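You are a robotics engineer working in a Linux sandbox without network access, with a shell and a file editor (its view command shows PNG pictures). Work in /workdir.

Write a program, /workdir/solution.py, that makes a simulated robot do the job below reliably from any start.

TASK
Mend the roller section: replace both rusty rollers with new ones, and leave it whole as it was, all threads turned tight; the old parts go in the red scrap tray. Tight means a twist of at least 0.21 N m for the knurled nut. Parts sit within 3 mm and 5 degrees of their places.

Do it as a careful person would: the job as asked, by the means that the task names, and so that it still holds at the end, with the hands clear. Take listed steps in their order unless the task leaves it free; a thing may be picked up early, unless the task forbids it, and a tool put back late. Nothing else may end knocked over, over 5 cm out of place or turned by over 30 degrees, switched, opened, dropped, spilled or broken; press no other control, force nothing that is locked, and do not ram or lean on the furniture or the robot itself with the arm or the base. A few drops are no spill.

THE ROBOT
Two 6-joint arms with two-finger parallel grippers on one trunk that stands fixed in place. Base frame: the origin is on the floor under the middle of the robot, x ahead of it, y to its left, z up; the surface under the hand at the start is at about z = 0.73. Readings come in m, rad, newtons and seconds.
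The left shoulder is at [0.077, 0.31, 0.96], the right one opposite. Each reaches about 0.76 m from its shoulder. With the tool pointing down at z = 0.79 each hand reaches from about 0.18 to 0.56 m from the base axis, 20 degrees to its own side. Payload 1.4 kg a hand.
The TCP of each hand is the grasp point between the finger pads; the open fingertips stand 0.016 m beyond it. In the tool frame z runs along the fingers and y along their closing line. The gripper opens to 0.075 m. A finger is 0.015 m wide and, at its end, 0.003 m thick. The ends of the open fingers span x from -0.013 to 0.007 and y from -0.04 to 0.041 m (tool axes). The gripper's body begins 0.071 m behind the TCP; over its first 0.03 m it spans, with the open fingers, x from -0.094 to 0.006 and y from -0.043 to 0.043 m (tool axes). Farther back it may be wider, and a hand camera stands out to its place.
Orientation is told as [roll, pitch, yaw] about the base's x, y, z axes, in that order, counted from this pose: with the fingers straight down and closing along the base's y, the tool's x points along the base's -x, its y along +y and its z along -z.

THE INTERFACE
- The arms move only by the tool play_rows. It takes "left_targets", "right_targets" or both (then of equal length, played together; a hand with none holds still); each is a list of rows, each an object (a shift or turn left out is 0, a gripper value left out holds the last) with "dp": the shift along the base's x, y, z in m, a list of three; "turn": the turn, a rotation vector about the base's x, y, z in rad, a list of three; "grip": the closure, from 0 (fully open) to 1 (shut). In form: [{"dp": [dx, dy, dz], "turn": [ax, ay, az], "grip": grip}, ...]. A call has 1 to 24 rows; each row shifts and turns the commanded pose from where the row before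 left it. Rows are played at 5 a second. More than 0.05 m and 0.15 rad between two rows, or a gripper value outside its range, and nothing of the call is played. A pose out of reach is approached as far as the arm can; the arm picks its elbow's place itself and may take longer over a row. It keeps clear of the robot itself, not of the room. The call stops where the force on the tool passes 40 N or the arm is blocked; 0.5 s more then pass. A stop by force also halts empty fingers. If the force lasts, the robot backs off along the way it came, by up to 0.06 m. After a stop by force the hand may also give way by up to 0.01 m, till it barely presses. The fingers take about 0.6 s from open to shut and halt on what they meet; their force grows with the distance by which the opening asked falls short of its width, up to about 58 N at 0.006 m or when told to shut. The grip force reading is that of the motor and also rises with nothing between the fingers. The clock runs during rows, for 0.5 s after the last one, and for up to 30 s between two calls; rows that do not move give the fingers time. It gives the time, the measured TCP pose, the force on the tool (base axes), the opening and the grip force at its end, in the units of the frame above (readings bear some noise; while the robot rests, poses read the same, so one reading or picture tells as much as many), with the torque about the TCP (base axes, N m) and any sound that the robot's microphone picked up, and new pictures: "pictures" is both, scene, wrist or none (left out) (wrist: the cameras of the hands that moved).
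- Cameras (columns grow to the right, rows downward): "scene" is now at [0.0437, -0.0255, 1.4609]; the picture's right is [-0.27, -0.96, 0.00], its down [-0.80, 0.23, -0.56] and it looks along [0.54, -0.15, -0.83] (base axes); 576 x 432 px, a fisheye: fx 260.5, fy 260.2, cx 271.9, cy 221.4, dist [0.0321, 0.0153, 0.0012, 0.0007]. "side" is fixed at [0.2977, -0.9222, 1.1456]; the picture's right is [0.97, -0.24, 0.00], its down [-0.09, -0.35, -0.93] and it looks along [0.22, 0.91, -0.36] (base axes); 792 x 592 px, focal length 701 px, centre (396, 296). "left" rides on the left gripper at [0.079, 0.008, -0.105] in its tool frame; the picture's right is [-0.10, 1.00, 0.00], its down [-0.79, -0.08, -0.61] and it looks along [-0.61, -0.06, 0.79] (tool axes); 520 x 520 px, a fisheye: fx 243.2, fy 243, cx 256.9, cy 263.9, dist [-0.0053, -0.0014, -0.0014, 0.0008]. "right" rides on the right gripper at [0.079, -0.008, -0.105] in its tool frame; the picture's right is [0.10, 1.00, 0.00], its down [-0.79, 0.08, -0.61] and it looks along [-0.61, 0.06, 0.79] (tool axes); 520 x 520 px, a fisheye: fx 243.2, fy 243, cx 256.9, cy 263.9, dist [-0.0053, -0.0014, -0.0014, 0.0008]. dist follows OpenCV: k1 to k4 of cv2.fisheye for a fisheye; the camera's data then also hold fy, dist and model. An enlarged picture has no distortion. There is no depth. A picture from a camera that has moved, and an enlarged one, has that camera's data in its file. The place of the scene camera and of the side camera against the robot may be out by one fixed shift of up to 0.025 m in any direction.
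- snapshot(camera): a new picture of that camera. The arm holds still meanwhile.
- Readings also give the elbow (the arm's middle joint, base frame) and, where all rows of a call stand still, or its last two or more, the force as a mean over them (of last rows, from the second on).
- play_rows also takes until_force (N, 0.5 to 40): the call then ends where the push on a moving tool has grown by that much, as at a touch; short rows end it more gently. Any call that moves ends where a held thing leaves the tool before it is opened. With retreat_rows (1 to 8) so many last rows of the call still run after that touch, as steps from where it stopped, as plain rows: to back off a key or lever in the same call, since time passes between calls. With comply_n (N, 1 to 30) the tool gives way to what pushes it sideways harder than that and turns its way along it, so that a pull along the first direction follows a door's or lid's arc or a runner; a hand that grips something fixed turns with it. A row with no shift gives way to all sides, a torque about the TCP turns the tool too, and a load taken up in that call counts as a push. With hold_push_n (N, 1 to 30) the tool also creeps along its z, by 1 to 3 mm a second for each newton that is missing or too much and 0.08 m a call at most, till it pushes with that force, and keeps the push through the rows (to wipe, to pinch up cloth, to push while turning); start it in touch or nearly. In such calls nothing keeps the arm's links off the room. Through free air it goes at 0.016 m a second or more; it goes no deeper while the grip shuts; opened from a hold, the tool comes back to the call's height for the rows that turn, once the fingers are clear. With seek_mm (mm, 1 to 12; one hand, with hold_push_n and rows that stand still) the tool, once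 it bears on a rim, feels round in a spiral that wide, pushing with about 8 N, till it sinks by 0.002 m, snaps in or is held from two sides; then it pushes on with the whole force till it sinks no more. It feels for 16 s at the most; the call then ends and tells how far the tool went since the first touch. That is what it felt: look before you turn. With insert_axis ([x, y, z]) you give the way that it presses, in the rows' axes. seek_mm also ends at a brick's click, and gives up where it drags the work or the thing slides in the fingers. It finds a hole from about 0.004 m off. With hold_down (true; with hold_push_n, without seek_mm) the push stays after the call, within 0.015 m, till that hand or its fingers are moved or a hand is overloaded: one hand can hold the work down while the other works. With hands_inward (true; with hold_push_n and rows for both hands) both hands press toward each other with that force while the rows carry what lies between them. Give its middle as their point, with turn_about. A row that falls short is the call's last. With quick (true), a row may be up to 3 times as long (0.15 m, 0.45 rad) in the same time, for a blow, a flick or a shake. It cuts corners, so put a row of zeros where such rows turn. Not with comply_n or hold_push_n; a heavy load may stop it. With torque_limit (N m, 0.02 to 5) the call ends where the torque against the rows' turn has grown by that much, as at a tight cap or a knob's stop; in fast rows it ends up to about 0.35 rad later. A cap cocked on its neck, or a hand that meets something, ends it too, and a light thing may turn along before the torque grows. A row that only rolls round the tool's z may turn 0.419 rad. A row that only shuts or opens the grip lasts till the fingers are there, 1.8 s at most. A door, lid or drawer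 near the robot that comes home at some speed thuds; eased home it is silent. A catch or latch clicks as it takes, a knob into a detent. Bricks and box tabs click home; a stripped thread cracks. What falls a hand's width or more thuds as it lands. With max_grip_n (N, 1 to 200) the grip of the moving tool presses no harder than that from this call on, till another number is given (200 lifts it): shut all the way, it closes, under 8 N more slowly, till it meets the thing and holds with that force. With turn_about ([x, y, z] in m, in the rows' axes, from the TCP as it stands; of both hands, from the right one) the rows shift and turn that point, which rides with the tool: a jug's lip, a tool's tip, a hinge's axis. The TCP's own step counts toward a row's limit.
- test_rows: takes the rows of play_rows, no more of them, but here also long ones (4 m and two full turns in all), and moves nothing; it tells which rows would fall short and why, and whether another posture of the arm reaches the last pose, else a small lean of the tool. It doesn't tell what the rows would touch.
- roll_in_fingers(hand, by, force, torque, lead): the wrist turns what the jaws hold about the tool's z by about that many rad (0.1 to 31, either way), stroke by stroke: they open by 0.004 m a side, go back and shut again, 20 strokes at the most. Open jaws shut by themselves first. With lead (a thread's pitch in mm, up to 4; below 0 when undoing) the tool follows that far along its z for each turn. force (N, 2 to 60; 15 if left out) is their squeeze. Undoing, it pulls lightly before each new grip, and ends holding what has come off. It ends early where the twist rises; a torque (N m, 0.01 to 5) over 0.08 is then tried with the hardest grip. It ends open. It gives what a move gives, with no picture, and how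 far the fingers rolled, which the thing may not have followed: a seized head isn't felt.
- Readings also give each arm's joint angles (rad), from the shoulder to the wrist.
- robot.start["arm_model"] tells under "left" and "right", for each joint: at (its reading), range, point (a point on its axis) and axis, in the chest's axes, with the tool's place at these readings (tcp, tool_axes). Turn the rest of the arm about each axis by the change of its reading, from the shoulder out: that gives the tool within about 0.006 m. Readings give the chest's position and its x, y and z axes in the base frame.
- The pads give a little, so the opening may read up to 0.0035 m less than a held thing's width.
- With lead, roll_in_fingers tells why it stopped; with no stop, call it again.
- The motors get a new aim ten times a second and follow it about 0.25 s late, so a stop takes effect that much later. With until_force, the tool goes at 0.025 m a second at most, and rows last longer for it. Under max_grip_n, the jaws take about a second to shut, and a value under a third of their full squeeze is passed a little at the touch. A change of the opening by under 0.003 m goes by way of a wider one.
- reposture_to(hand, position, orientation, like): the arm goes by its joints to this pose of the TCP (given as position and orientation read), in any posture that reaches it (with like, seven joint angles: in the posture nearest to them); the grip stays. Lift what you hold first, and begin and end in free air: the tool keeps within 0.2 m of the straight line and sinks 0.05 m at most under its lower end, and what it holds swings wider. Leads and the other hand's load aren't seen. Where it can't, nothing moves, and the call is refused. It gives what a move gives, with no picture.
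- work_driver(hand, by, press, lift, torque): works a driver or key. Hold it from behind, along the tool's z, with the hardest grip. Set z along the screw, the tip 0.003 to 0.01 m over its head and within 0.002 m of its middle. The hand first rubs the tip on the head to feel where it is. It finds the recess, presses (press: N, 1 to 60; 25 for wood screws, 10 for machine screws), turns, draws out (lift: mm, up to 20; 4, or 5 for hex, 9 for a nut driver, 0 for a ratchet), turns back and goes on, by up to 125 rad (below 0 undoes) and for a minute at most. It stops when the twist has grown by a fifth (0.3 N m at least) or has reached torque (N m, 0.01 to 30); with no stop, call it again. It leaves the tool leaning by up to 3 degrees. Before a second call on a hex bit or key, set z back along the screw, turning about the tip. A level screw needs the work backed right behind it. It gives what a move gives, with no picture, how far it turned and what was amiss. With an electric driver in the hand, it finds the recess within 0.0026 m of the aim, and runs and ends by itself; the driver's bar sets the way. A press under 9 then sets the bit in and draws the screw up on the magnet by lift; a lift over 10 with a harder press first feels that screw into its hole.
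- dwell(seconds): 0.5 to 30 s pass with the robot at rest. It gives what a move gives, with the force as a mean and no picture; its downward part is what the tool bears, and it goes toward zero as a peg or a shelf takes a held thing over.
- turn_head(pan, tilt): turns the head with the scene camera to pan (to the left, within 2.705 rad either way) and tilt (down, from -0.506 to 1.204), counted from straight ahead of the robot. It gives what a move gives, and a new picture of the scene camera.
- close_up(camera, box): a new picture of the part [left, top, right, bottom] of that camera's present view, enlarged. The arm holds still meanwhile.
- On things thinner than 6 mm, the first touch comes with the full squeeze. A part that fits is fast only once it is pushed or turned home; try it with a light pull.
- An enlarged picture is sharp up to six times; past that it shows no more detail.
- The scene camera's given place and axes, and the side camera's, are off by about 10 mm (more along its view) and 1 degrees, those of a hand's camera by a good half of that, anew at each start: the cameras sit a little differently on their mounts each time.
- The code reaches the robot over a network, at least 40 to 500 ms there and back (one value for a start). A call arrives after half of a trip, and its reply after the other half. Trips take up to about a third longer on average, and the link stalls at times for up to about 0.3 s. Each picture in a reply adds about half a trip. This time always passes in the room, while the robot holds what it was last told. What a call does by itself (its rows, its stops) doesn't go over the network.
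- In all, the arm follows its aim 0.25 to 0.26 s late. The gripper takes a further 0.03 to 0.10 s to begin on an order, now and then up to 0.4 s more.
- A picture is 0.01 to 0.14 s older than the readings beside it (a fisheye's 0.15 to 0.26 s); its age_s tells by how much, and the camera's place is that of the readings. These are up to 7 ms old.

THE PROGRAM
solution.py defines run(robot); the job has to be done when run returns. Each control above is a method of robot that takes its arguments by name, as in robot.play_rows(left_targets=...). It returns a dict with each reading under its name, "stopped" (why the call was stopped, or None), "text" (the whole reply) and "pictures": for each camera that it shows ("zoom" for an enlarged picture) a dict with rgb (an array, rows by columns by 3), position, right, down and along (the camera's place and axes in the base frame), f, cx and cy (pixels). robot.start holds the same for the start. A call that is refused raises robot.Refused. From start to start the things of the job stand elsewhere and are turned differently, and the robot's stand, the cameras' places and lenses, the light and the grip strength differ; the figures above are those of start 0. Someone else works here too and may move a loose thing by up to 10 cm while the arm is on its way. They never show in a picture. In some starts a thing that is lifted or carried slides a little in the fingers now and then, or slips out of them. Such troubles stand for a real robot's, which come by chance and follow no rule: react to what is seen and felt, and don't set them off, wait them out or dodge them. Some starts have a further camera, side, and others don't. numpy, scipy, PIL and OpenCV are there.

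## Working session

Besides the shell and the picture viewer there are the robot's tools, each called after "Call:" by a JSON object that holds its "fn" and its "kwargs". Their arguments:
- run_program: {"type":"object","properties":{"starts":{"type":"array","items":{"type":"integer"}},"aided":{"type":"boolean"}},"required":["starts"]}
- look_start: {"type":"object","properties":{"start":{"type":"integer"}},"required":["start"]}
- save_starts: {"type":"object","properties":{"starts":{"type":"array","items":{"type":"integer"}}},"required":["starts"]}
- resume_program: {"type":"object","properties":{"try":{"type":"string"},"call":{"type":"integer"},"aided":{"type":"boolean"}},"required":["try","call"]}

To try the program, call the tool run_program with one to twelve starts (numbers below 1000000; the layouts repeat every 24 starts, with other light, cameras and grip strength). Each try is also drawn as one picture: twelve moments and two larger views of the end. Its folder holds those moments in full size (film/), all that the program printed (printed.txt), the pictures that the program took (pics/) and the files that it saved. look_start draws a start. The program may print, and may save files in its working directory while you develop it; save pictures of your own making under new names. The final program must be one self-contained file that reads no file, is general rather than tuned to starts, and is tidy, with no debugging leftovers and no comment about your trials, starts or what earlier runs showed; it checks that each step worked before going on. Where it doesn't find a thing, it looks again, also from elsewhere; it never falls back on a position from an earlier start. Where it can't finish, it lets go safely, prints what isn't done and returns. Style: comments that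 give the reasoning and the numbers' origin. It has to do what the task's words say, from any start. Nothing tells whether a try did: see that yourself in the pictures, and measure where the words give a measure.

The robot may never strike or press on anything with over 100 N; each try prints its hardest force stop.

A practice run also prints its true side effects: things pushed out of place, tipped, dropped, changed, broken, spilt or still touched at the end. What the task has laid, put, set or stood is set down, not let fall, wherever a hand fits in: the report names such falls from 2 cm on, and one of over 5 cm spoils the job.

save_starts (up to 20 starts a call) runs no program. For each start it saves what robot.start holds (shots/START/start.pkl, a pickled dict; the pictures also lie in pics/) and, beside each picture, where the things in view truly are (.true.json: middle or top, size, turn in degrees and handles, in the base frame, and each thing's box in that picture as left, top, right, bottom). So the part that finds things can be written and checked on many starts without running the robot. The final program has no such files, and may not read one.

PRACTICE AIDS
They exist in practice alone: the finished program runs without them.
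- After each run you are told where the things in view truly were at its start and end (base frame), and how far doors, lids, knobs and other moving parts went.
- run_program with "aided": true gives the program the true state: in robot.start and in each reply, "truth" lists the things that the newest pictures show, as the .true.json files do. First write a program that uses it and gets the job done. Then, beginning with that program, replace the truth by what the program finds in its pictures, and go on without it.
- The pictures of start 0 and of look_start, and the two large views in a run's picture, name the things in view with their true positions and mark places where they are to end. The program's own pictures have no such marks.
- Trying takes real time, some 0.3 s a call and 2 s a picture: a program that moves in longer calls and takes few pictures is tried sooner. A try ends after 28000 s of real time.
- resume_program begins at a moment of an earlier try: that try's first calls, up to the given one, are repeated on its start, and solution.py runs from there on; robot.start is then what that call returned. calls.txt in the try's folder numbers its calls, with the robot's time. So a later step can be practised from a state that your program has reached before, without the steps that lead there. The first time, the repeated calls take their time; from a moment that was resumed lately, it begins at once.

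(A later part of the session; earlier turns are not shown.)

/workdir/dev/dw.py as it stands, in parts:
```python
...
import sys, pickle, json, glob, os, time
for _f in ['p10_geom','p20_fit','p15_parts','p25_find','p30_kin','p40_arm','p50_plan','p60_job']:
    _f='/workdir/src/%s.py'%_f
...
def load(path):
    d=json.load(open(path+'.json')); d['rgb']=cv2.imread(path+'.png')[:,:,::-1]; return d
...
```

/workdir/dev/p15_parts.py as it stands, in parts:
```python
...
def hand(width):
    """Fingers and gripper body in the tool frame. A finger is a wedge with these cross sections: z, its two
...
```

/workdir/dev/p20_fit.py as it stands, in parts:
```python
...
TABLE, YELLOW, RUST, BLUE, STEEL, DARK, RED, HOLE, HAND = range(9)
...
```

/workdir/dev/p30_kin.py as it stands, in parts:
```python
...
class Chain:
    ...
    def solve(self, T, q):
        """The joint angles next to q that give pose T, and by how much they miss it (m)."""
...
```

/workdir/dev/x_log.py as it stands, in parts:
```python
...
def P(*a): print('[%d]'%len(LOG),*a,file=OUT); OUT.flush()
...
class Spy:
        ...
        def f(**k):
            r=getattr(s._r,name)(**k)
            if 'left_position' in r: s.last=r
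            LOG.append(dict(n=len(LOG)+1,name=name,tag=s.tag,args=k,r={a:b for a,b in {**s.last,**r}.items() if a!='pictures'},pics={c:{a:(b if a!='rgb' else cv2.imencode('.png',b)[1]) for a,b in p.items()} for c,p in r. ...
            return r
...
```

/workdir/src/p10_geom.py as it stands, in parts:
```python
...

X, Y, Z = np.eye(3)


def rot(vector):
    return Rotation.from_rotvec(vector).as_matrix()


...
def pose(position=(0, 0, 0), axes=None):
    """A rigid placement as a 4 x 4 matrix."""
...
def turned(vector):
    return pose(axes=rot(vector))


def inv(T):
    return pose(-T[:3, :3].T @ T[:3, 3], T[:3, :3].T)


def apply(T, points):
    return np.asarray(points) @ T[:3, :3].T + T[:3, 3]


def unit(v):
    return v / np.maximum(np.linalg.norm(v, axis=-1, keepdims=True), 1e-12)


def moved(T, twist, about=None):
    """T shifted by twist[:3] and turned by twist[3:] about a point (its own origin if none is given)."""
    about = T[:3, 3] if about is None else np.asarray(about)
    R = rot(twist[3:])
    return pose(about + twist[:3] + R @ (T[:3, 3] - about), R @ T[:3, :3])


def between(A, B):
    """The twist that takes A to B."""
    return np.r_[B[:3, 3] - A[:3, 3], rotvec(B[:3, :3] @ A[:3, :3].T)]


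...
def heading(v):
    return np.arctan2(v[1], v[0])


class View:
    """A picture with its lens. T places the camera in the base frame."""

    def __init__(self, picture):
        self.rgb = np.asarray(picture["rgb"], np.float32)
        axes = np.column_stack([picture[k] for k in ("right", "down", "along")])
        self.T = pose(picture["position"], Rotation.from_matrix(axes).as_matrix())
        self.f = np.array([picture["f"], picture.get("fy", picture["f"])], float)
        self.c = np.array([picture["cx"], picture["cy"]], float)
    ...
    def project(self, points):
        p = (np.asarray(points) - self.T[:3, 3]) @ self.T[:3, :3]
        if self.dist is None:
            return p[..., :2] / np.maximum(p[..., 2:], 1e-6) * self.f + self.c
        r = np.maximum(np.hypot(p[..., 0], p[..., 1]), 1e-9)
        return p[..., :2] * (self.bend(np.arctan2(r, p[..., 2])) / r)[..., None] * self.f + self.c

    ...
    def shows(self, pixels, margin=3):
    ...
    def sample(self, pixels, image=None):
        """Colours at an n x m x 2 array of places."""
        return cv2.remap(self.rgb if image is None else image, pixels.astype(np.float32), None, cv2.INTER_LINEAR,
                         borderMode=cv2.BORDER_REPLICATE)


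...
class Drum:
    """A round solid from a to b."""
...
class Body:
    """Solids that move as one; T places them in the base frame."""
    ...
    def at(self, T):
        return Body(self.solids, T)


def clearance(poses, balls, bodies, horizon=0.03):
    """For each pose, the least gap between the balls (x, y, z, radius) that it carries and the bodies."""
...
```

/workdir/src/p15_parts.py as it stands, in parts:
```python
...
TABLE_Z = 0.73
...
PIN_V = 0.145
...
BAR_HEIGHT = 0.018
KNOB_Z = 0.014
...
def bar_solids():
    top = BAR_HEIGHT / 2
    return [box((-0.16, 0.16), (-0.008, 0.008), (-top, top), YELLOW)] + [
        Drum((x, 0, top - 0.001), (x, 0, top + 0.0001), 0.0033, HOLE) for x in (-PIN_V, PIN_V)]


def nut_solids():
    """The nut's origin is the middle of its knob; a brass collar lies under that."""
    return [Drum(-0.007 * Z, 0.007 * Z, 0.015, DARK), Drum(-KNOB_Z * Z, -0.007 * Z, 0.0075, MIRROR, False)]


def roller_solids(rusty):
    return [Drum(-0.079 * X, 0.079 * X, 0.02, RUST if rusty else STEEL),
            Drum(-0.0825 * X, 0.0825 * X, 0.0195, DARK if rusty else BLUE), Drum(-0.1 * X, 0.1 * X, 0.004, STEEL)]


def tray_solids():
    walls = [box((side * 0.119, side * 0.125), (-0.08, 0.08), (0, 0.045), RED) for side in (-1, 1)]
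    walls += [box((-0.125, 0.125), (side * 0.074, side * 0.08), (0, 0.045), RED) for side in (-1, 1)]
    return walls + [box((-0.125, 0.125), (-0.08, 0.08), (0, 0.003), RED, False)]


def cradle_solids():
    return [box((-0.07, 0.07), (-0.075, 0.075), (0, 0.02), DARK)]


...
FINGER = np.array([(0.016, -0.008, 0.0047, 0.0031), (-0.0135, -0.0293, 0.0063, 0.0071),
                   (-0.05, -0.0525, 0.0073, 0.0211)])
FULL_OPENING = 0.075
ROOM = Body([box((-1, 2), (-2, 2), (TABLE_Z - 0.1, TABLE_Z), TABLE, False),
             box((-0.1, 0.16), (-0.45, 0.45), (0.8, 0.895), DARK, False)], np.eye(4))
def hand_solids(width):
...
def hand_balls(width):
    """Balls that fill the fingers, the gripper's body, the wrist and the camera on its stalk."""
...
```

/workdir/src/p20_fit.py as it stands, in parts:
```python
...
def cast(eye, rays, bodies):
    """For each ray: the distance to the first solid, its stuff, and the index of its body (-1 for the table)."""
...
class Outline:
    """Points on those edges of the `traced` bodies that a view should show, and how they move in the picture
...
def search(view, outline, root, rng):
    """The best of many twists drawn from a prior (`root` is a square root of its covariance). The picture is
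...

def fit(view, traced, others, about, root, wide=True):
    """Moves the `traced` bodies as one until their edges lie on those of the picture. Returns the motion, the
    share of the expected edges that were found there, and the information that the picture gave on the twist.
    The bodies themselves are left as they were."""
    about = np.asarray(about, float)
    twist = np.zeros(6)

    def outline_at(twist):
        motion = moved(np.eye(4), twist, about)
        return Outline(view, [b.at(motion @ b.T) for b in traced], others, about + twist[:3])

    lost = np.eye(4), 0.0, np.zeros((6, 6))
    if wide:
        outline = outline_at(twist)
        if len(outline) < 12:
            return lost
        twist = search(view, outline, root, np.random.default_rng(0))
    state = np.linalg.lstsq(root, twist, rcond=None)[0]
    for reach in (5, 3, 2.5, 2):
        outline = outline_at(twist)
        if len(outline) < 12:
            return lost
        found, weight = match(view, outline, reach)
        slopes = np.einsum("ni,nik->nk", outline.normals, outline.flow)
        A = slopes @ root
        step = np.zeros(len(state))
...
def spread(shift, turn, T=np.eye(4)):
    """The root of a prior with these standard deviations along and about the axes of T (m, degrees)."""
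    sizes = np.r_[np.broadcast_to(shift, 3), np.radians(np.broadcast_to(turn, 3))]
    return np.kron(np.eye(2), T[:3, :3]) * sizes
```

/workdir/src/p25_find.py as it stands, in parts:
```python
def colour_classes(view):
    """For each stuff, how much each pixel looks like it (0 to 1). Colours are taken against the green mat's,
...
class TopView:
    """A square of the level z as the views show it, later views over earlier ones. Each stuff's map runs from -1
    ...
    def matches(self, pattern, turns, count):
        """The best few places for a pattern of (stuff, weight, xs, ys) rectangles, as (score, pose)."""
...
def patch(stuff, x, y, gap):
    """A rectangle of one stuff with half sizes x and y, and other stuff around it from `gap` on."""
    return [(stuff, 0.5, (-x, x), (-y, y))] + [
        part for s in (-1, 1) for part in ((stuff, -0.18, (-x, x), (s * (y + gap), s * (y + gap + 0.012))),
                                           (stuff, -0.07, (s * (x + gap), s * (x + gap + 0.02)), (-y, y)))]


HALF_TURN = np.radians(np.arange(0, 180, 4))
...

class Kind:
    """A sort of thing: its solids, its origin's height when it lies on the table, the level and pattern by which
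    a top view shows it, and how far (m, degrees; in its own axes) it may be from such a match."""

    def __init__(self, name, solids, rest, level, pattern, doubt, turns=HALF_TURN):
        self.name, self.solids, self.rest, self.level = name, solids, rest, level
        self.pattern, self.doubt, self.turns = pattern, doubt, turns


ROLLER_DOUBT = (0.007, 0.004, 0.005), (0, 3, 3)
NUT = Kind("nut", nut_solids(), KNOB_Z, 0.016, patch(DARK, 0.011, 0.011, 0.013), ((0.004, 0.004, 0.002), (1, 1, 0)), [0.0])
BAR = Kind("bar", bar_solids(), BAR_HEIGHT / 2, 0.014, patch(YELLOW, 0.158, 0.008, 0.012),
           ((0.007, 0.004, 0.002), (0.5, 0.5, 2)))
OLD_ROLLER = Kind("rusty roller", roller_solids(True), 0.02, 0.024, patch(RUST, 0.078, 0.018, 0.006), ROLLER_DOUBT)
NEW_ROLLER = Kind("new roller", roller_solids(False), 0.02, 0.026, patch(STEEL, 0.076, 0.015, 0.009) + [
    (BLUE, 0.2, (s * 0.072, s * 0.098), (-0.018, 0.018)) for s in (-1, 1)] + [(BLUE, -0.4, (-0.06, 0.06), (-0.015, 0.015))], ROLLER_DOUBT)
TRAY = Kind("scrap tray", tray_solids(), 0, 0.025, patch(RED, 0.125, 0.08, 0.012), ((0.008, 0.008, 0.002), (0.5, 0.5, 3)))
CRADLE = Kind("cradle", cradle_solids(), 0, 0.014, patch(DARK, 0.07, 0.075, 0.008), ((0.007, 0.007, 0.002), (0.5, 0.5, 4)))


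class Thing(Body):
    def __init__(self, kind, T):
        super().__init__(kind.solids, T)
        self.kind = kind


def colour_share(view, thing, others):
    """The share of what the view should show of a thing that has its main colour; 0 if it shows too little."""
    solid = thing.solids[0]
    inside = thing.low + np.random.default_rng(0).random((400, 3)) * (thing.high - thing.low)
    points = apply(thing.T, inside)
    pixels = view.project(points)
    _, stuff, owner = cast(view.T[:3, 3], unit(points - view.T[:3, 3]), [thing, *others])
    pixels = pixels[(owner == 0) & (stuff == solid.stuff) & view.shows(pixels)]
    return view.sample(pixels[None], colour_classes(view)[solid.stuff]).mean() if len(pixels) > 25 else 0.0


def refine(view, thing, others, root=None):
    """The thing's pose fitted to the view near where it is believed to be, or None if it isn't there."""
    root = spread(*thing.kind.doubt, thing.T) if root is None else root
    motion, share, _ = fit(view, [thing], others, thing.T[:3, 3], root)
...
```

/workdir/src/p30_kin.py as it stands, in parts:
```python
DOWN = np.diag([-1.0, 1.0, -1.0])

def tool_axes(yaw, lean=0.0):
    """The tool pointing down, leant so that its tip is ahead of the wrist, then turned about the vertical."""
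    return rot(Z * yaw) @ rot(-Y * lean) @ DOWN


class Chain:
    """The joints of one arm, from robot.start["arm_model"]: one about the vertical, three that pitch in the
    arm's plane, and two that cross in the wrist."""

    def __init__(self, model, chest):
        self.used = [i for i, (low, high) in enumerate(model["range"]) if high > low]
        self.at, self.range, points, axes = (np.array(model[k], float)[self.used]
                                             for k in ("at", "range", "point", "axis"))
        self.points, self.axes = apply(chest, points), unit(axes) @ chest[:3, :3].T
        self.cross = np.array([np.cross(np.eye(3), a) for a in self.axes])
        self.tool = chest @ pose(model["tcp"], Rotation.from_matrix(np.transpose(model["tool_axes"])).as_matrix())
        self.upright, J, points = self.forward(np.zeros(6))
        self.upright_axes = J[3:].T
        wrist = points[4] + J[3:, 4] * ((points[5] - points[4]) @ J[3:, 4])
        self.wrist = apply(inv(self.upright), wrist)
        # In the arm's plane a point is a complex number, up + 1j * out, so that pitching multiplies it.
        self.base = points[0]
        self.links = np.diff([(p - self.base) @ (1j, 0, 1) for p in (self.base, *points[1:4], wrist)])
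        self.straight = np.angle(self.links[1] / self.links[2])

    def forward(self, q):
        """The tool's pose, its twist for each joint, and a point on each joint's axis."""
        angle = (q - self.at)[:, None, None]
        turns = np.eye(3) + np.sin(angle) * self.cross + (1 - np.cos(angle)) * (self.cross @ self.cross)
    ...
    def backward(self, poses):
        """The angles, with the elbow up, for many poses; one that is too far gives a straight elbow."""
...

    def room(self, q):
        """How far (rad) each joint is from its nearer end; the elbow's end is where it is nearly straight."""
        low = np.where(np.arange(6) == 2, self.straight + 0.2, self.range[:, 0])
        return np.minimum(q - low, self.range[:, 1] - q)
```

```bash
cd /workdir; for k in 10 13 4 21; do cat runs/009_start$k/out.txt | cut -c1-260; done; cat runs/008_start1/out.txt | cut -c1-200 | sed -n 1,24p; cat runs/008_start1/printed.txt | head -30 | cut -c1-400
```

```text
[1] None [-1.28  0.29  1.34  1.52  1.57  0.01] [-7.41  4.56  3.51  0.7  -0.25  1.43]
[3] None [-1.3   0.29  1.34  1.52  1.57 -0.03] [ 1.87 -0.98  2.67 -0.47 -0.08 -1.97]
[8] repost [ 0.91  0.82  0.54 -1.39  0.97  2.91] 13.4 time: 13.4
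left_position: [0.1479, 0.5844, 1.0168]
left_orientation: [-0.005, 0.014, 1.295]
left_contact_force: [-1.3, -4.0, -1.5]
left_torque: [0.02, 0.01, -0.03]
left_grip_width: 0.0751
left_gripper_force: 0.0
left_joint angles: [-1.276, 0.295, 0.0, 1.342, 1.518, 1.566, 0.019]
left_elbow: [0.0884,
[9] [ 81.31 102.32  71.93  96.94  84.81  87.8 ] [-1.2, 0.5, 2.2] [-0.04, -0.06, 0.03]
[10] [ 78.12  29.   -24.   131.54 132.61  21.12] [0.3, 0.1, -1.5] [0.07, 0.05, -0.05]
[1] None [-1.31  0.31  1.34  1.52  1.58 -0.  ] [ 4.41 -0.15  6.51  1.18 -0.91  0.18]
[2] None [-1.31  0.29  1.34  1.52  1.59  0.  ] [ 5.42 -1.35  2.71 -0.4  -0.94  0.22]
[7] repost [-0.74  3.14 -5.47 -0.65 -0.01  1.26] 13.3 time: 13.3
left_position: [0.1349, 0.5898, 1.0145]
left_orientation: [0.012, 0.023, 1.307]
left_contact_force: [-1.6, -1.7, -3.0]
left_torque: [0.02, 0.01, 0.0]
left_grip_width: 0.0751
left_gripper_force: 0.1
left_joint angles: [-1.311, 0.307, 0.0, 1.335, 1.52, 1.583, -0.003]
left_elbow: [0.0863, 0.
[8] [ 80.37 102.92  75.01  94.87  84.18  90.87] [-0.1, -1.2, 1.7] [-0.06, -0.03, 0.04]
[9] [ 81.4   39.71 -28.67 137.99 138.29  24.12] [0.4, 1.0, -2.6] [0.08, 0.01, -0.05]
[2] None [-1.31  0.29  1.33  1.52  1.59 -0.02] [ 4.95 -1.42  0.19 -0.33 -0.74  1.61]
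[3] None [-1.31  0.3   1.34  1.52  1.57  0.01] [ 2.62 -0.92  3.91 -0.67 -0.36  0.23]
[8] repost [-0.37 -0.74 -1.01 -0.23  1.99  1.63] 13.5 time: 13.5
left_position: [0.1341, 0.5909, 1.0209]
left_orientation: [0.015, -0.005, 1.286]
left_contact_force: [-0.5, 0.3, -0.9]
left_torque: [-0.02, -0.03, -0.03]
left_grip_width: 0.0752
left_gripper_force: 0.0
left_joint angles: [-1.309, 0.29, 0.0, 1.328, 1.518, 1.587, -0.023]
left_elbow: [0.0843
[9] [78.36 97.58 86.69 87.53 86.38 86.87] [-0.5, -0.1, 1.9] [-0.03, -0.05, 0.04]
[10] [ 83.67  35.79 -28.1  139.48 138.24  27.36] [-0.2, 0.3, -1.6] [0.07, 0.04, -0.05]
[1] None [-1.3   0.3   1.34  1.52  1.58  0.02] [ 1.64 -0.38  3.81  0.38 -0.81 -0.74]
[3] None [-1.31  0.29  1.34  1.52  1.58 -0.03] [ 5.96 -1.32  1.16 -0.21 -0.83 -1.6 ]
[8] repost [-0.08 -0.36  1.28 -0.86  0.95  6.92] 16.4 time: 16.4
left_position: [0.1381, 0.59, 1.017]
left_orientation: [0.012, 0.009, 1.326]
left_contact_force: [-1.0, -4.6, -2.9]
left_torque: [0.05, 0.03, 0.0]
left_grip_width: 0.0751
left_gripper_force: 0.1
left_joint angles: [-1.306, 0.302, 0.0, 1.332, 1.518, 1.583, 0.021]
left_elbow: [0.0861, 0.396
[9] [79.59 99.34 69.65 92.04 84.77 88.08] [0.0, -1.5, 1.2] [0.02, -0.04, 0.02]
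[10] [ 84.57  29.04 -17.78 137.41 139.32  30.75] [0.2, -0.3, -1.9] [0.02, 0.04, -0.02]
[3] mount 0.9743589743589743 [ 1.43 -8.11  0.71  1.28  0.16  1.63]
[3] 0.7407063197026023 [-1.53  0.4   1.12 -0.98 -0.86  2.03]
[4]  glide err [-1.3  -0.69 -0.07 -0.    0.25  0.55]
[5] a True 0.71 [ 1.58  0.47  0.74 -0.62 -0.14  0.2 ]
[6]  glide err [ 0.01  0.98  0.62 -0.13  0.07 -0.35]
[7] b True 0.80 [-0.73  1.12 -0.62  0.24 -0.08  0.06]
[8]    settle [ 0.3   0.1  -0.26  0.01 -0.08 -0.18] [ -8.   17.5  10.8 -12.7 -16.7 -11.3]
[9]    settle [-0.02  0.07 -0.72 -0.02  0.1  -0.18] [ -8.2  14.7  11.  -12.9 -17.6 -13.6]
[10]    settle [-0.3   0.1  -0.89  0.07 -0.09 -0.19] [ -8.4  17.4   5.6  -6.9 -17.  -16. ]
[11]    settle [ 0.32 -0.2   0.46  0.23  0.07 -0.06] [ -4.9  17.2  10.  -12.  -12.8 -12.5]
[12]    settle [ 0.75 -0.5   0.31  0.09  0.05 -0.01] [ -7.6  15.5  13.7 -14.8 -16.3  -9.9]
[13]  glide err [ 0.07 -0.81 -0.29  0.05  0.08  0.1 ]
[14] d True 0.77 [ 0.09 -0.7  -0.46 -0.08 -0.19 -0.07]
[15] break 2 [-0.22 -0.86 -0.4   0.    0.07 -0.52] [-0.08, 0.06, -0.08] 58.1 0.0286
[16] break 4 [ 0.07 -0.66 -0.47 -0.06 -0.09 -0.75] [-0.1, 0.39, -0.09] 57.3 0.0286
[17] break 6 [-0.1  -0.67 -0.41 -0.09  0.06 -0.62] [-0.05, 0.03, -0.08] 57.3 0.0286
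[18] break 8 [ 0.2  -0.53 -0.34 -0.05 -0.13 -0.33] [0.17, 0.1, -0.04] 57.4 0.0286
[19] break 12 [-0.14 -0.56 -0.34 -0.03 -0.05 -0.55] [-0.09, 0.09, -0.09] 57.9 0.0286
[20] turn 130 [-0.45  1.03  0.09  0.17  0.27  1.01] [-0.03, 0.14, -0.01] [2.9, 0.1, -0.2] 19.1 0.0288 43.2
[21]    back [-0.26 -0.04 -0.55 -0.3   0.09 -0.83] 0.053
[22] [([0.302, -0.19, 0.809], 40.0, 0)]
[23] turn 260 [-0.65 -0.31  0.01  0.24  0.54  0.62] [-0.01, 0.18, 0.01] [3.7, -0.8, 0.7] 16.2 0.0287 49.9
[24]    back [-0.43 -0.09 -0.34 -0.19  0.04 -0.94] 0.0528
[25] turn 390 [-0.66  0.07  0.45  0.28  0.57  0.68] [0.0, 0.07, 0.04] [2.7, 0.6, 1.1] 15.1 0.0285 56.2
```

```bash
cd /workdir; cat > src/p40_arm.py <<'E'


class Calibration:
    """Where a hand and its camera truly are, given the motors' angles: a Kalman filter over the joints' offsets,
    their sag under gravity and their slack, the camera's seat on its mount, the arm's place against the work,
    and a small rest that holds only near the last posture seen."""

    OFFSET, SAG, SLACK, MOUNT, BASE, REST = (slice(6 * i, 6 * i + 6) for i in range(6))
    REST_SIZE = np.r_[[0.0004] * 3, [0.0015] * 3]

    def __init__(self, chain, mount):
        self.chain, self.mount = chain, mount
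        self.x = np.zeros(36)
        self.x[self.SLACK] = (0.0025, 0.0005, 0.0005, 0.001, 0.002, 0.0015)
        # Doubts in m and rad, sized so that the hand may be some millimetres and degrees off, as it is said to be.
        self.P = np.diag(np.r_[0.02, 0.02, 0.02, 0.03, 0.03, 0.03,
                               0, 0.002, 0.002, 0.008, 0.008, 0,
                               0.001, 0.0005, 0.0005, 0.001, 0.001, 0.001,
                               0.007, 0.005, 0.007, 0.006, 0.006, 0.008,
                               0.012, 0.012, 0.002, 0.003, 0.003, 0.015, self.REST_SIZE] ** 2)
        self.seen_at = chain.at
        self.load = 0.0

    def gravity(self, q):
        """Rough joint torques (N m) from the weights of the links and the load; only their run matters."""
        T, J, points = self.chain.forward(q)
        places = np.array([points[0], points[1:3].mean(0), points[2:4].mean(0), points[4], points[5],
                           apply(T, (-0.044, 0, -0.1))])
        weights = np.array([0, 14, 10, 4.5, 4, 7])[:, None]
        moment = np.cumsum((weights * places)[::-1], 0)[::-1] - np.cumsum(weights[::-1], 0)[::-1] * points
        return (np.cross(moment, -Z) * J[3:].T).sum(1) - self.load * J[2]

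    def fading(self, q):
        return np.exp(-np.linalg.norm(q - self.seen_at) / 0.8)

    def joint_error(self, q, side):
        return self.x[self.OFFSET] + self.x[self.SAG] * self.gravity(q) - self.x[self.SLACK] * side

    def base(self):
        return moved(np.eye(4), self.x[self.BASE], self.chain.base)

    def tool(self, q, side=0):
        """`side` tells for each joint which way (-1 to 1) its motor has taken up the slack."""
        T = self.base() @ self.chain.forward(q + self.joint_error(q, side))[0]
        return moved(T, self.x[self.REST] * self.fading(q))

    def postures(self, poses):
        """Motor angles for many true poses at once, good to some mrad."""
        return self.chain.backward(inv(self.base()) @ poses) - self.joint_error(self.seen_at, 0)

    def angles(self, T):
        """The motor angles, with the slack centred, that put the tool at the true pose T."""
        asked = T
        for _ in range(2):
            asked = T @ inv(self.tool(self.postures(asked[None])[0])) @ asked
        return self.postures(asked[None])[0]

    def camera_seat(self):
        return moved(self.mount, self.x[self.MOUNT])

    def slopes(self, q, side):
        """How the camera's twist about its own centre depends on the filter's state."""
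        T = self.tool(q, side)
        eye = apply(T, self.camera_seat()[:3, 3])

        def carried(pivot):
            A = np.eye(6)
            A[:3, 3:] = np.cross(np.eye(3), eye - pivot).T
            return A

        J = carried(T[:3, 3]) @ self.chain.forward(q)[1]
        return np.hstack([J, J * self.gravity(q), -J * side, np.kron(np.eye(2), T[:3, :3]),
                          carried(self.chain.base), carried(T[:3, 3])])

    def arrive(self, q):
        keep = np.ones(36)
        keep[self.REST] = self.fading(q)
        self.x, self.P = self.x * keep, self.P * np.outer(keep, keep)
        self.P[self.REST, self.REST] += np.diag(self.REST_SIZE ** 2) * (1.05 - keep[-1] ** 2)
        self.seen_at = q

    def doubt(self, q, side):
        H = self.slopes(q, side)
        return H @ self.P @ H.T

    def update(self, H, error, noise):
        gain = self.P @ H.T @ np.linalg.inv(H @ self.P @ H.T + noise)
        self.x = self.x + gain @ error
        self.P = self.P - gain @ H @ self.P
        self.P = (self.P + self.P.T) / 2


class Setback(Exception):
    """A step went wrong in a way that a new try may mend."""


def miss(A, B, span):
    """How far apart two poses put points that lie up to `span` from their origin."""
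    twist = between(A, B)
    return np.hypot(np.linalg.norm(twist[:3]), span * np.linalg.norm(twist[3:]))


class Arm:
    """One arm, moved in true poses. Each joint follows its aim only once that leads by a dead band, and its link
    follows the motor only once the slack is taken up; both are added to the aim in the direction of travel."""

    # For each joint: a step too small to count as travel (rad), how much later than the big joints it follows (s),
    # and its stiffness (N m per rad), taken from the lag under a known load.
    STILL = np.array([0.001, 0.002, 0.002, 0.003, 0.003, 0.003])
    LATE = np.array([0, 0, 0, 0.12, 0.12, 0.12])
    STIFFNESS = np.array([80, 80, 80, 10, 10, 10])

    def __init__(self, robot, name):
        self.robot, self.name = robot, name
        start = robot.start
        self.chain = Chain(start["arm_model"][name], pose(start["chest position"], np.transpose(start["chest axes"])))
        self.q, self.side = self.chain.at, np.zeros(6)
        self.read(start)
        self.cal = Calibration(self.chain, inv(self.chain.forward(self.q)[0]) @ View(start["pictures"][name]).T)
        self.aim, self.aim_known = self.q, True
        # Dead bands in rad, toward smaller and toward larger angles; they are refined as the arm moves.
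        self.lead = np.array([-1, 1])[:, None] * np.array([0.0055, 0.02, 0.012, 0.014, 0.014, 0.015])
        self.held, self.grasp = None, None
        self.calibrated = False

    def read(self, reply):
        self.reply = reply
        axes = Rotation.from_euler("xyz", reply[self.name + "_orientation"]).as_matrix() @ DOWN
        self.note(pose(reply[self.name + "_position"], axes), np.array(reply[self.name + "_joint angles"])[self.chain.used])
        self.width = reply[self.name + "_grip_width"]

    def note(self, T, angles):
        """Takes in a reading. The pose has more digits than the angles, so it is used to refine them."""
        near, J, _ = self.chain.forward(angles)
        JW = J.T * np.array([1, 1, 1, 0.04, 0.04, 0.04])
        q = angles + np.linalg.solve(JW @ J + 0.001 * np.eye(6), JW @ between(near, T))
        self.side = np.clip(self.side + (q - self.q) / 0.003, -1, 1)
        self.q = q

    @property
    def tool(self):
        return self.cal.tool(self.q, self.side)

    def body(self):
        return Body(hand_solids(self.width), self.tool)

    def carry(self, thing):
        """From now on this thing, or none, moves with the hand."""
        self.held = thing
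        self.grasp = None if thing is None else inv(self.tool) @ thing.T
        self.cal.load = 0.0 if thing is None else thing.kind.grip.weight

    def play(self, aims, widths=None, quick=False, **options):
        """Sends joint aims, one for each row, as steps of the tool's pose."""
        rows, T = [], self.chain.forward(self.aim)[0]
        longest = np.array([0.049, 0.148]) * (3 if quick else 1)
        for i, aim in enumerate(aims):
            T, before = self.chain.forward(aim)[0], T
            step = between(before, T).reshape(2, 3)
            parts = 1 + int((np.linalg.norm(step, axis=1) / longest).max())
            row = {"dp": (step[0] / parts).tolist(), "turn": (step[1] / parts).tolist()}
            rows += [row if widths is None else {**row, "grip": float(1 - widths[i] / FULL_OPENING)}] * parts
        self.aim = aims[-1]
        for first in range(0, len(rows), 24):
            self.read(self.robot.play_rows(**{self.name + "_targets": rows[first:first + 24]}, quick=quick, **options))
            if self.held:
                self.held.T = self.tool @ self.grasp
            if self.reply["stopped"] or any("out of reach" in key for key in self.reply):
                # The rows were cut short somewhere; the next move in free air shows where the aim was left.
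                self.aim, self.aim_known = self.q, False
                raise Setback(self.reply["stopped"] or f"the {self.name} arm fell short")

    def sag(self, q):
        return self.cal.load * self.chain.forward(q)[1][2] / self.STIFFNESS

    def aims_along(self, postures):
        """Aims that drag the links through these postures, and the way (-1, 0 or 1) that each joint went last."""
        slack = np.abs(self.cal.x[Calibration.SLACK])
        middle, half = self.lead.mean(0), (self.lead[1] - self.lead[0]) / 2 + slack
        aims, way = [], np.zeros(6)
        mark = before = self.q - slack * self.side
        for q in postures:
            moving = np.abs(q - mark) > self.STILL
            way, mark = np.where(moving, np.sign(q - mark), way), np.where(moving, q, mark)
            aim = q + self.sag(q) + middle + way * half + self.LATE * (q - before) / 0.2
            aims.append(aim + (self.chain.room(aim) < 0) * (np.clip(aim, *self.chain.limits) - aim))
            before = q
        return aims, way

    def follow(self, postures, rest=3, width=None, free=True, **options):
        """Runs through postures, one for each row, and rests for some rows. In free air, how far the joints that
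        moved to the last then trail their aims corrects their dead bands."""
        start = self.q
        aims, way = self.aims_along(postures + postures[-1:] * rest)
        self.play(aims, None if width is None else [width] * len(aims), **options)
        if free and rest > 2:
            off = self.aim - self.q - self.sag(self.q) - np.where(way > 0, self.lead[1], self.lead[0])
            slid = (np.abs(postures[-1] - ([start] + postures)[-4:][0]) > 0.008) & (way != 0)
            if self.aim_known:
                self.lead[(way > 0).astype(int), np.arange(6)] += 0.7 * slid * np.clip(off, -0.012, 0.012)
            else:
                self.aim, self.aim_known = self.aim - off * slid, slid.all()

    def line(self, A, B, speed):
        """Postures on the straight way from pose A to pose B, one for each row of 0.2 s."""
        twist = between(A, B)
        count = 1 + int(max(np.linalg.norm(twist[:3]) / (0.2 * speed), np.linalg.norm(twist[3:]) / 0.1))
        return [self.cal.angles(moved(A, twist * (i + 1) / count)) for i in range(count)]

    def glide(self, T, speed, **options):
        self.follow(self.line(self.tool, T, speed), **options)

    def run_up(self, q):
        """A short way down to posture q on which every joint moves enough to slide evenly instead of jumping."""
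        J = self.chain.forward(q)[1]
        back = np.linalg.solve(J.T @ J + 1e-4 * np.eye(6), J.T @ np.r_[0, 0, 0.008, 0, 0, 0])
        back[[0, 4, 5]] = 1e-6 * np.array([1, -np.sign(J[:3, 0] @ J[:3, 4]), 1])
        back = np.sign(back) * np.clip(np.abs(back), (0.009, 0.02, 0.02, 0.02, 0.02, 0.02), 0.05)
        return [q + share * back for share in (1, 1, 1, 2 / 3, 1 / 3, 0)]

    def settle(self, T, within, span, tries=3):
        """Comes down to T again and again until the tool is there."""
        for _ in range(tries):
            if miss(self.tool, T, span) < within:
                break
            self.follow(self.run_up(self.cal.angles(T)))

    def set_width(self, width, **options):
        """Moves the fingers while the aim is drawn back to where the arm is, so that nothing springs or presses."""
        self.follow([self.q - np.abs(self.cal.x[Calibration.SLACK]) * self.side], 2, width, free=False, **options)

    def look(self):
        """A picture from this hand, placed where the camera is believed to be."""
        view = View(self.robot.snapshot(camera=self.name)["pictures"][self.name])
        self.note(view.T @ inv(self.cal.mount), self.q)
        self.place(view)
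        return view

    def place(self, view):
        view.T = self.tool @ self.cal.camera_seat()
        if self.held:
            self.held.T = self.tool @ self.grasp

    def learn_mount(self, view):
        """The fingers show where the camera sits against them; False if they were not found."""
        view.T = self.cal.camera_seat()
        tips = np.array([0, 0, 0.005])
        motion, share, _ = fit(view, [Body(hand_solids(self.width), np.eye(4))], [], view.T[:3, 3], spread(0.006, 0.3))
        if share > 0.6:
            H = np.zeros((3, 36))
            H[:, Calibration.MOUNT] = np.hstack([np.eye(3), np.cross(np.eye(3), tips - view.T[:3, 3]).T])
            self.cal.update(H, apply(inv(motion), tips) - tips, np.diag([0.0005, 0.0003, 0.0005]) ** 2)
        self.place(view)
        return share > 0.6

    def learn_pose(self, view, exact, rough, others):
        """Corrects the calibration by the edges of bodies whose places are known; False if they were not found.
        The `rough` ones, which have some play, only help to find the `exact` ones."""
        cal, eye = self.cal, view.T[:3, 3]
        cal.arrive(self.q)
        loose = 4 * cal.doubt(self.q, self.side) + spread(0.0015, 0.4) ** 2
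        root, others = np.linalg.cholesky(loose), [self.body(), *others]
        first = fit(view, exact + rough, others, eye, root)[0]
        motion, share, information = fit(view, exact, rough + others, eye, root, between(view.T, first @ view.T))
        if share < 0.45:
            return False
        noise = np.linalg.inv(information + np.linalg.inv(loose)) + spread(0.0001, 0.03) ** 2
        cal.update(cal.slopes(self.q, self.side), between(view.T, inv(motion) @ view.T), noise)
        self.place(view)
        return True
E
python3 - <<'E'
import re
p='/workdir/src/p20_fit.py'; s=open(p).read()
old=s[s.index('def fit('):s.index('    state = np.linalg.lstsq')]
new='''def fit(view, traced, others, about, root, twist=None):
    """Moves the `traced` bodies as one until their edges lie on those of the picture, from a first twist or else
    from a search. Returns the motion, the share of the expected edges that were found there, and the information
    that the picture gave on the twist. The bodies themselves are left as they were."""

    def outline_at(twist):
        motion = moved(np.eye(4), twist, about)
        return Outline(view, [b.at(motion @ b.T) for b in traced], others, about + twist[:3])

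    lost = np.eye(4), 0.0, np.zeros((6, 6))
    if twist is None:
        outline = outline_at(np.zeros(6))
        if len(outline) < 12:
            return lost
        twist = search(view, outline, root, np.random.default_rng(0))
'''
s=s.replace(old,new); open(p,'w').write(s)
p='/workdir/src/p30_kin.py'; s=open(p).read()
s=s.replace('''        self.straight = np.angle(self.links[1] / self.links[2])
''','''        self.straight = np.angle(self.links[1] / self.links[2])
        # The elbow's end is where it is nearly straight; the other joints stay a little inside their ranges.
        self.limits = self.range.T + np.array([[0.004], [-0.004]])
        self.limits[0, 2] = self.straight + 0.15
''')
s=s[:s.index('    def room(self, q):')]+'''    def room(self, q):
        """How far (rad) each joint is from its nearer end."""
        return np.minimum(q - self.limits[0], self.limits[1] - q)
'''
open(p,'w').write(s)
p='/workdir/src/p40_arm.py'; s=open(p).read()
s=s.replace('''            aim = q + self.sag(q) + middle + way * half + self.LATE * (q - before) / 0.2
            aims.append(aim + (self.chain.room(aim) < 0) * (np.clip(aim, *self.chain.limits) - aim))
''','''            aim = q + self.sag(q) + middle + way * half + self.LATE * (q - before) / 0.2
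            aims.append(np.clip(aim, *self.chain.limits))
''')
open(p,'w').write(s)
E
python3 - <<'E'
exec(open('/workdir/dev/dw.py').read())
st=pickle.load(open('/workdir/shots/0/start.pkl','rb'))
for n in ('left','right'):
    c=Chain(st['arm_model'][n],pose(st['chest position'],np.transpose(st['chest axes'])))
    print(c.range.T,c.limits,c.base,c.straight,np.abs(c.links),c.wrist)
print([k for k in st])
E
```

```text
[[-2.58 -1.54  0.03 -1.54  0.03 -2.06]
 [ 3.02  2.06  3.05  1.54  3.11  2.06]] [[-2.58 -1.53  0.39 -1.53  0.04 -2.06]
 [ 3.02  2.06  3.05  1.53  3.1   2.06]] [0.06 0.3  0.92] 0.24024620698998267 [0.05 0.26 0.25 0.07] [-0.04  0.   -0.17]
[[-2.58 -1.54  0.03 -1.54  0.03 -2.06]
 [ 3.02  2.06  3.05  1.54  3.11  2.06]] [[-2.58 -1.53  0.39 -1.53  0.04 -2.06]
 [ 3.02  2.06  3.05  1.53  3.1   2.06]] [ 0.06 -0.3   0.92] 0.24048975250871157 [0.05 0.26 0.25 0.07] [-0.04 -0.   -0.17]
['stopped', 'text', 'time', 'left_position', 'left_orientation', 'left_contact_force', 'left_torque', 'left_grip_width', 'left_gripper_force', 'left_joint angles', 'left_elbow', 'right_position', 'right_orientation', 'right_contact_force', 'right_torque', 'right_grip_width', 'right_gripper_force', 'right_joint angles', 'right_elbow', 'chest position', 'chest axes', 'head pan, tilt', 'pictures', 'arm_model']
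```

```bash
cd /workdir; python3 - <<'E'
p='/workdir/src/p30_kin.py'; s=open(p).read()
s=s.replace("np.array([[0.004], [-0.004]])","np.array([[0.01], [-0.01]])")
a=s.index('DOWN = '); b=s.index('class Chain')
head=s[a:b]; s=s[:a]+s[b:]; open(p,'w').write(s)
p='/workdir/src/p10_geom.py'; s=open(p).read()
s=s.replace("X, Y, Z = np.eye(3)\n","X, Y, Z = np.eye(3)\nDOWN = np.diag([-1.0, 1.0, -1.0])\n")
s=s.replace("class View:",head[head.index('def tool_axes'):]+"class View:")
open(p,'w').write(s)
p='/workdir/src/p15_parts.py'; s=open(p).read()
s=s.replace('''        Drum((x, 0, top - 0.001), (x, 0, top + 0.0001), 0.0033, HOLE) for x in (-PIN_V, PIN_V)]''','''        Drum((x, 0, top - 0.001), (x, 0, top + 0.0001), radius, HOLE)
        for x, radius in ((-PIN_V, 0.0033), (0, 0.005), (PIN_V, 0.0033))]''')
open(p,'w').write(s)
p='/workdir/src/p25_find.py'; s=open(p).read()
s=s[:s.index('class Kind:')]
s+='''class Kind:
    """A sort of thing: its solids, its origin's height when it lies on the table, the level and pattern by which
    a top view shows it, how far (m, degrees; in its own axes) it may be from such a match, and how it is held."""

    def __init__(self, name, solids, rest, level, pattern, doubt, grip=None, turns=HALF_TURN):
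        self.name, self.solids, self.rest, self.level = name, solids, rest, level
        self.pattern, self.doubt, self.grip, self.turns = pattern, doubt, grip, turns


ROLLER_DOUBT = (0.007, 0.004, 0.005), (0, 3, 3)
NEW_ROLLER_PATTERN = patch(STEEL, 0.076, 0.015, 0.009) + [(BLUE, -0.4, (-0.06, 0.06), (-0.015, 0.015))] + [
    (BLUE, 0.2, (s * 0.072, s * 0.098), (-0.018, 0.018)) for s in (-1, 1)]
NUT = Kind("nut", nut_solids(), KNOB_Z, 0.016, patch(DARK, 0.011, 0.011, 0.013),
           ((0.004, 0.004, 0.002), (1, 1, 0)), NUT_GRIP, [0.0])
BAR = Kind("bar", bar_solids(), BAR_HEIGHT / 2, 0.014, patch(YELLOW, 0.158, 0.008, 0.012),
           ((0.007, 0.004, 0.002), (0.5, 0.5, 2)), BAR_GRIP)
OLD_ROLLER = Kind("rusty roller", roller_solids(True), 0.02, 0.024, patch(RUST, 0.078, 0.018, 0.006), ROLLER_DOUBT,
                  ROLLER_GRIP)
NEW_ROLLER = Kind("new roller", roller_solids(False), 0.02, 0.026, NEW_ROLLER_PATTERN, ROLLER_DOUBT, ROLLER_GRIP)
TRAY = Kind("scrap tray", tray_solids(), 0, 0.025, patch(RED, 0.125, 0.08, 0.012),
            ((0.008, 0.008, 0.002), (0.5, 0.5, 3)))
CRADLE = Kind("cradle", cradle_solids(), 0, 0.014, patch(DARK, 0.07, 0.075, 0.008),
              ((0.007, 0.007, 0.002), (0.5, 0.5, 4)))


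class Thing(Body):
    """A loose thing. It is `seated` while it is a part of the section, and `lost` while its place is unknown."""

    def __init__(self, kind, T, seated=False):
        super().__init__(kind.solids, T)
        self.kind, self.seated, self.lost = kind, seated, False


def colour_share(view, thing, others):
    """The share of what the view should show of a thing that has its main colour; 0 if it shows too little."""
    solid = thing.solids[0]
    inside = thing.low + np.random.default_rng(0).random((400, 3)) * (thing.high - thing.low)
    points = apply(thing.T, inside)
    pixels = view.project(points)
    _, stuff, owner = cast(view.T[:3, 3], unit(points - view.T[:3, 3]), [thing, *others])
    pixels = pixels[(owner == 0) & (stuff == solid.stuff) & view.shows(pixels)]
    return view.sample(pixels[None], colour_classes(view)[solid.stuff]).mean() if len(pixels) > 25 else 0.0


def refine(view, thing, others, root=None):
    """The thing's pose fitted to the view near where it is believed to be, or None if it isn't there. The prior
    also allows for 3 mm of error in the camera's place."""
    if root is None:
        root = np.hstack([spread(*thing.kind.doubt, thing.T), spread(0.003, 0)[:, :3]])
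    motion, share, _ = fit(view, [thing], others, thing.T[:3, 3], root)
    T = motion @ thing.T
    return T if share > 0.4 and colour_share(view, thing.at(T), others) > 0.45 else None


def hunt(views, kind, known, centre, half, mat):
    """Where the views show a thing of this kind on the mat around a place, apart from the `known` bodies; None
    if no candidate's edges bear it out."""
    top = TopView(views, TABLE_Z + kind.level, centre, half, known)
    for score, T in top.matches(kind.pattern, kind.turns, 4):
        T[2, 3] = TABLE_Z + kind.rest
        showing = [view for view in views if view.shows(view.project(T[:3, 3]), 5)]
        if score > 0.2 and showing and mat.holds(T[:3, 3]):
            view = max(showing, key=lambda v: v.f[0] * v.shows(v.project(apply(T, kind.solids[0].corners))).mean())
            fitted = refine(view, Thing(kind, T), known)
            if fitted is not None:
                return fitted
    return None


class Mat:
    """The green mat that the work lies on: its outline, and how far each place on it is from unknown things."""

    def __init__(self, views, centre, half):
        self.views, self.centre, self.half = views, centre, half
        top = TopView(views, TABLE_Z, centre, half)
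        self.cell, self.points = top.cell, top.points
        green = cv2.morphologyEx((top.maps[TABLE] > 0).astype(np.uint8), cv2.MORPH_OPEN, np.ones((3, 3)))
        _, labels, stats, _ = cv2.connectedComponentsWithStats(green)
        main = 1 + np.argmax(stats[1:, cv2.CC_STAT_AREA]) if len(stats) > 1 else 0
        self.hull = ConvexHull(self.points[labels == main][:, :2]).equations
        self.survey([])

    def holds(self, points):
        return (points[..., :2] @ self.hull[:, :2].T + self.hull[:, 2]).max(-1) < 0

    def survey(self, known):
        """What `known` bodies hide counts as free, since they are kept clear of by their own shapes."""
        seen = TopView(self.views, TABLE_Z, self.centre, self.half, known).maps[TABLE]
        free = cv2.morphologyEx((seen >= 0).astype(np.uint8), cv2.MORPH_CLOSE, np.ones((4, 4))) * self.holds(self.points)
        self.space = cv2.distanceTransform(free.astype(np.uint8), cv2.DIST_L2, 5) * self.cell

    def room(self, points):
        cells = np.round((points[..., :2] - self.points[0, 0, :2]) / self.cell).astype(int).clip(0, len(self.space) - 1)
        return self.space[cells[..., 1], cells[..., 0]]
'''
open(p,'w').write(s)
E
cat > src/p17_grip.py <<'E'


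def hold(pitch, reach, offset=0.0, tilt=0.0, yaw=0.0):
    """The tool in a thing's axes. The fingertips pass the thing's x axis by `reach` at `offset` from its middle,
    and the tool leans along that axis by `pitch` and across it by `tilt` (degrees)."""
    pitch, tilt, yaw = np.radians([pitch, tilt, yaw])
    # The pad's middle lies 3 mm beside the tool's axis.
    return pose(offset * X, rot(X * tilt) @ tool_axes(yaw, pitch)) @ pose((0.003, 0, reach - FINGER[0, 0]))


class Grip:
    """How a sort of thing is held: its `holds` with a cost for each, the turns that leave it `alike`, its `size`
    between the fingers and their `opening` around it, its weight (N), the `lift` that takes it clear of its
    seat, and balls that fill it."""

    def __init__(self, solids, holds, alike, size, opening, weight, lift, balls):
        poses, costs = (np.array(column) for column in zip(*holds))
        clear = clearance(poses, hand_balls(opening), [Body(solids, np.eye(4))]) > 0.004
        self.holds, self.costs, self.alike = poses[clear], costs[clear], np.array(alike)
        self.size, self.opening, self.weight, self.lift, self.balls = size, opening, weight, lift, np.array(balls)
        self.span = np.max(self.balls[:, 0] + self.balls[:, 3])


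# An upright hold in the middle is the surest; a leaning one, or one off the middle, only adds reach.
NUT_GRIP = Grip(nut_solids(), [(hold(lean, 0.007), (lean / 25) ** 2) for lean in (0, 10, 20, 28, 35, 42)],
                [turned(Z * a) for a in np.radians(np.arange(0, 360, 15))],
                0.03, 0.052, 0.4, 0.02, [(0, 0, 0, 0.016)])
BAR_GRIP = Grip(bar_solids(),
                [(hold(pitch, 0.006 - abs(pitch) / 8000 - abs(tilt) / 4000, offset, tilt, yaw),
                  (pitch / 25) ** 2 + (tilt / 8) ** 2 + (offset / 0.04) ** 2)
                 for pitch in (-25, -12, 0, 12, 25) for tilt in range(-24, 25, 4) for offset in (-0.04, 0, 0.04)
                 for yaw in (0, 180)],
                [np.eye(4)], 0.016, 0.036, 2.5, 0.044, [(x, 0, 0, 0.01) for x in np.linspace(-0.15, 0.15, 21)])
ROLLER_GRIP = Grip(roller_solids(False),
                   [(hold(pitch, reach, offset), (pitch / 35) ** 2 + (offset / 0.04) ** 2 + (0.011 - reach) / 0.008)
                    for pitch in (-25, -12, 0, 15, 30, 40, 48) for reach in (0.007, 0.011)
                    for offset in np.linspace(-0.06, 0.06, 7)],
                   [turned(X * a) @ turned(Z * b) for a in np.radians([0, -12, 12, -24, 24, -36, 36]) for b in (0, np.pi)],
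                   0.04, 0.058, 2.5, 0.05,
                   [(x, 0, 0, 0.02) for x in np.linspace(-0.066, 0.066, 9)] + [(x, 0, 0, 0.006) for x in (-0.094, 0.094)])
E
cat > src/p50_plan.py <<'E'


# The empty hand comes and goes along its own axis over this length, from where its camera sees the thing well.
BACK = pose((0, 0, -0.05))


def raised(T, height):
    return pose(height * Z) @ T


def reach_cost(arm, *ways):
    """How near the joints come to their ends in any of these like arrays of tool poses; infinite if too near."""
    room = np.min([arm.chain.room(arm.cal.postures(way.reshape(-1, 4, 4))) for way in ways], 0)
    # The margin leaves room for the dead bands and for a change of the calibration.
    return np.where(room.min(1) > 0.05, 3 * np.exp(-room / 0.15).sum(1), np.inf).reshape(ways[0].shape[:-2])


def crowding(width, obstacles, *ways):
    """How near the hand comes to the obstacles in any of these like arrays of tool poses."""
    gap = np.min([clearance(way.reshape(-1, 4, 4), hand_balls(width), obstacles) for way in ways], 0)
    return np.where(gap > 0.001, (0.003 / np.maximum(gap, 0.001)) ** 2, np.inf).reshape(ways[0].shape[:-2])


def strain(arm, poses, grip, obstacles, cost=0.0, most=900):
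    """Adds to `cost` how awkward each tool pose is, with the ways into it and out of it. Only the `most` promising
    of each row of poses are tried against the obstacles."""
    slant = np.arccos(np.clip(-poses[..., 2, 2], -1, 1))
    cost = cost + slant ** 2 + reach_cost(arm, poses, raised(poses, grip.lift), poses @ BACK)
    tried = np.isfinite(cost) & (np.argsort(np.argsort(cost, -1), -1) < most)
    cost[~tried] = np.inf
    poses = poses[tried]
    cost[tried] += crowding(grip.opening, obstacles, poses, raised(poses, grip.lift), poses @ BACK)
    return cost


def best_holds(arm, grip, here, there, obstacles):
    """For each pose `there`, the cost of the best hold that serves it and one of the poses `here`, and the tool's
    pose at the latter."""
    poses = (here[:, None] @ grip.alike).reshape(-1, 4, 4) @ grip.holds[:, None]
    travel = 0.1 * np.abs(arm.cal.postures(poses.reshape(-1, 4, 4)) - arm.q).sum(1).reshape(poses.shape[:2])
    cost = strain(arm, poses, grip, obstacles, grip.costs[:, None] + travel, 8)
    poses, cost = poses[np.arange(len(poses)), cost.argmin(1)], cost.min(1)
    kept = np.argsort(cost)[:max(8, 40000 // (len(there) * len(grip.alike)))]
    far = (there[:, None, None] @ grip.alike[:, None] @ grip.holds[kept]).reshape(len(there), -1, 4, 4)
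    total = strain(arm, far, grip, obstacles, np.tile(cost[kept], len(grip.alike)), max(3, 900 // len(there)))
    return total.min(1), poses[kept[total.argmin(1) % len(kept)]]


def spots(thing, mat, obstacles, step, turn):
    """Poses in which a thing can lie on the free mat, `step` m and `turn` degrees apart, with a cost for each."""
    grip = thing.kind.grip
    every = max(1, round(step / mat.cell))
    places = mat.points[::every, ::every][mat.space[::every, ::every] > 0.02] + thing.kind.rest * Z
    turns = np.radians(np.arange(-90, 90, turn)) if grip.span > 0.05 else [0.0]
    poses = np.concatenate([np.tile(turned(Z * (heading(thing.T[:3, 0]) + a)), (len(places), 1, 1)) for a in turns])
    poses[:, :3, 3] = np.tile(places, (len(turns), 1))
    centres = poses[:, None, :3, 3] + poses[:, None, :3, 0] * grip.balls[:, :1]
    room = (mat.room(centres) - grip.balls[:, 3]).min(1)
    poses, room = poses[room > 0.01], room[room > 0.01]
    room = np.minimum(room, clearance(poses, grip.balls, [b for b in obstacles if b is not ROOM], 0.06))
    poses, room = poses[room > 0.01], room[room > 0.01]
    return poses, (0.025 / room) ** 2


def turning(arm, centre, obstacles):
    """The best way for this arm to turn a nut on its stud: a merit, the hold, and the run of headings (rad)."""
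    headings = heading(centre - arm.chain.base) + np.radians(np.arange(-150, 151, 5))
    nuts = np.array([pose(centre, rot(Z * a)) for a in headings])
    best = -np.inf, None, None
    for grasp, cost in zip(NUT_GRIP.holds, NUT_GRIP.costs):
        ways = nuts @ grasp, raised(nuts @ grasp, 0.024)
        good = reach_cost(arm, *ways) + crowding(NUT_GRIP.opening, obstacles, *ways) < 3.5
        edges = np.flatnonzero(np.diff(np.r_[0, good, 0])).reshape(-1, 2)
        for first, last in edges:
            merit = min(last - first - 1, 36) / 8 - cost
            if last - first > 8 and merit > best[0]:
                best = merit, grasp, (headings[first], headings[last - 1])
    return best


def vantage(arm, point, swing, obstacles):
    """A tool pose from which the hand's camera looks at a point, turned by `swing` against the line from the
    shoulder; the nearest that is easy to reach."""
    toward = heading(point - arm.chain.base)
    poses, costs = [], []
    for back in np.arange(0, 0.5, 0.04):
        for height in (0.15, 0.19, 0.23):
            for lean in (0.0, 0.35):
                for share in (1.0, 0.5):
                    place = point * (1, 1, 0) - back * rot(Z * toward) @ X + (TABLE_Z + height) * Z
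                    poses.append(pose(place, tool_axes(toward + share * swing, lean)))
                    # The camera looks 37 degrees ahead of the fingers; the best view lies just beyond them.
                    seen = unit(apply(inv(poses[-1] @ arm.cal.mount), point))
                    costs.append(6 * back + 8 * height + 2 * (1 - share) + 3 * np.sum((seen[:2] - (0, -0.1)) ** 2))
    poses = np.array(poses)
    cost = costs + reach_cost(arm, poses) + 100 * crowding(FULL_OPENING, obstacles, poses)
    return poses[cost.argmin()] if np.isfinite(cost.min()) else None


def route(arm, goal, width, obstacles):
    """Postures, one for each row, that take the arm and its load to a posture: straight by its joints if that
    keeps clear of the obstacles, else over them."""
    balls = hand_balls(width)
    if arm.held:
        load = arm.held.kind.grip.balls
        balls = np.vstack([balls, np.column_stack([apply(arm.grasp, load[:, :3]), load[:, 3]])])

    def lifted(q, rise):
        # An outstretched arm can only rise if it also draws back.
        T = arm.cal.tool(q)
        out = (T[:3, 3] - arm.chain.base) * (1, 1, 0)
        T[:3, 3] += rise * Z - unit(out) * np.clip(np.linalg.norm(out) - 0.38, 0, rise)
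        return np.clip(arm.cal.postures(T[None])[0], *(arm.chain.limits + [[0.06], [-0.06]]))

    best = -np.inf, None
    for rise in (0, 0.025, 0.05, 0.08, 0.12, 0.17):
        corners = [arm.q, lifted(arm.q, rise), lifted(goal, rise), goal] if rise else [arm.q, goal]
        postures = []
        for a, b in zip(corners, corners[1:]):
            # These steps keep the tool under about 0.2 m and 0.6 rad a second.
            count = 1 + int(np.max(np.abs(b - a) / (0.07, 0.07, 0.09, 0.11, 0.11, 0.12)))
            postures += [a + (b - a) * (i + 1) / count for i in range(count)]
        poses = np.array([arm.tool] + [arm.cal.tool(q) for q in postures])
        gaps = clearance(poses, balls, obstacles)
        ends = [0.7 * gaps[i] + 0.3 * np.linalg.norm(poses[:, :3, 3] - poses[i, :3, 3], axis=1) for i in (0, -1)]
        spare = np.min((gaps - np.minimum(np.minimum(*ends), 0.022))[1:-1], initial=1)
        if spare > best[0]:
            best = spare, postures
        if spare >= 0:
            break
    return best[1]
E
sed -i "s/'p15_parts','p25_find'/'p15_parts','p17_grip','p25_find'/" dev/dw.py
python3 - <<'E'
exec(open('/workdir/dev/dw.py').read())
for g in (NUT_GRIP,BAR_GRIP,ROLLER_GRIP): print(len(g.holds),g.span)
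E
```

```text
6 0.016
390 0.16
91 0.1
```

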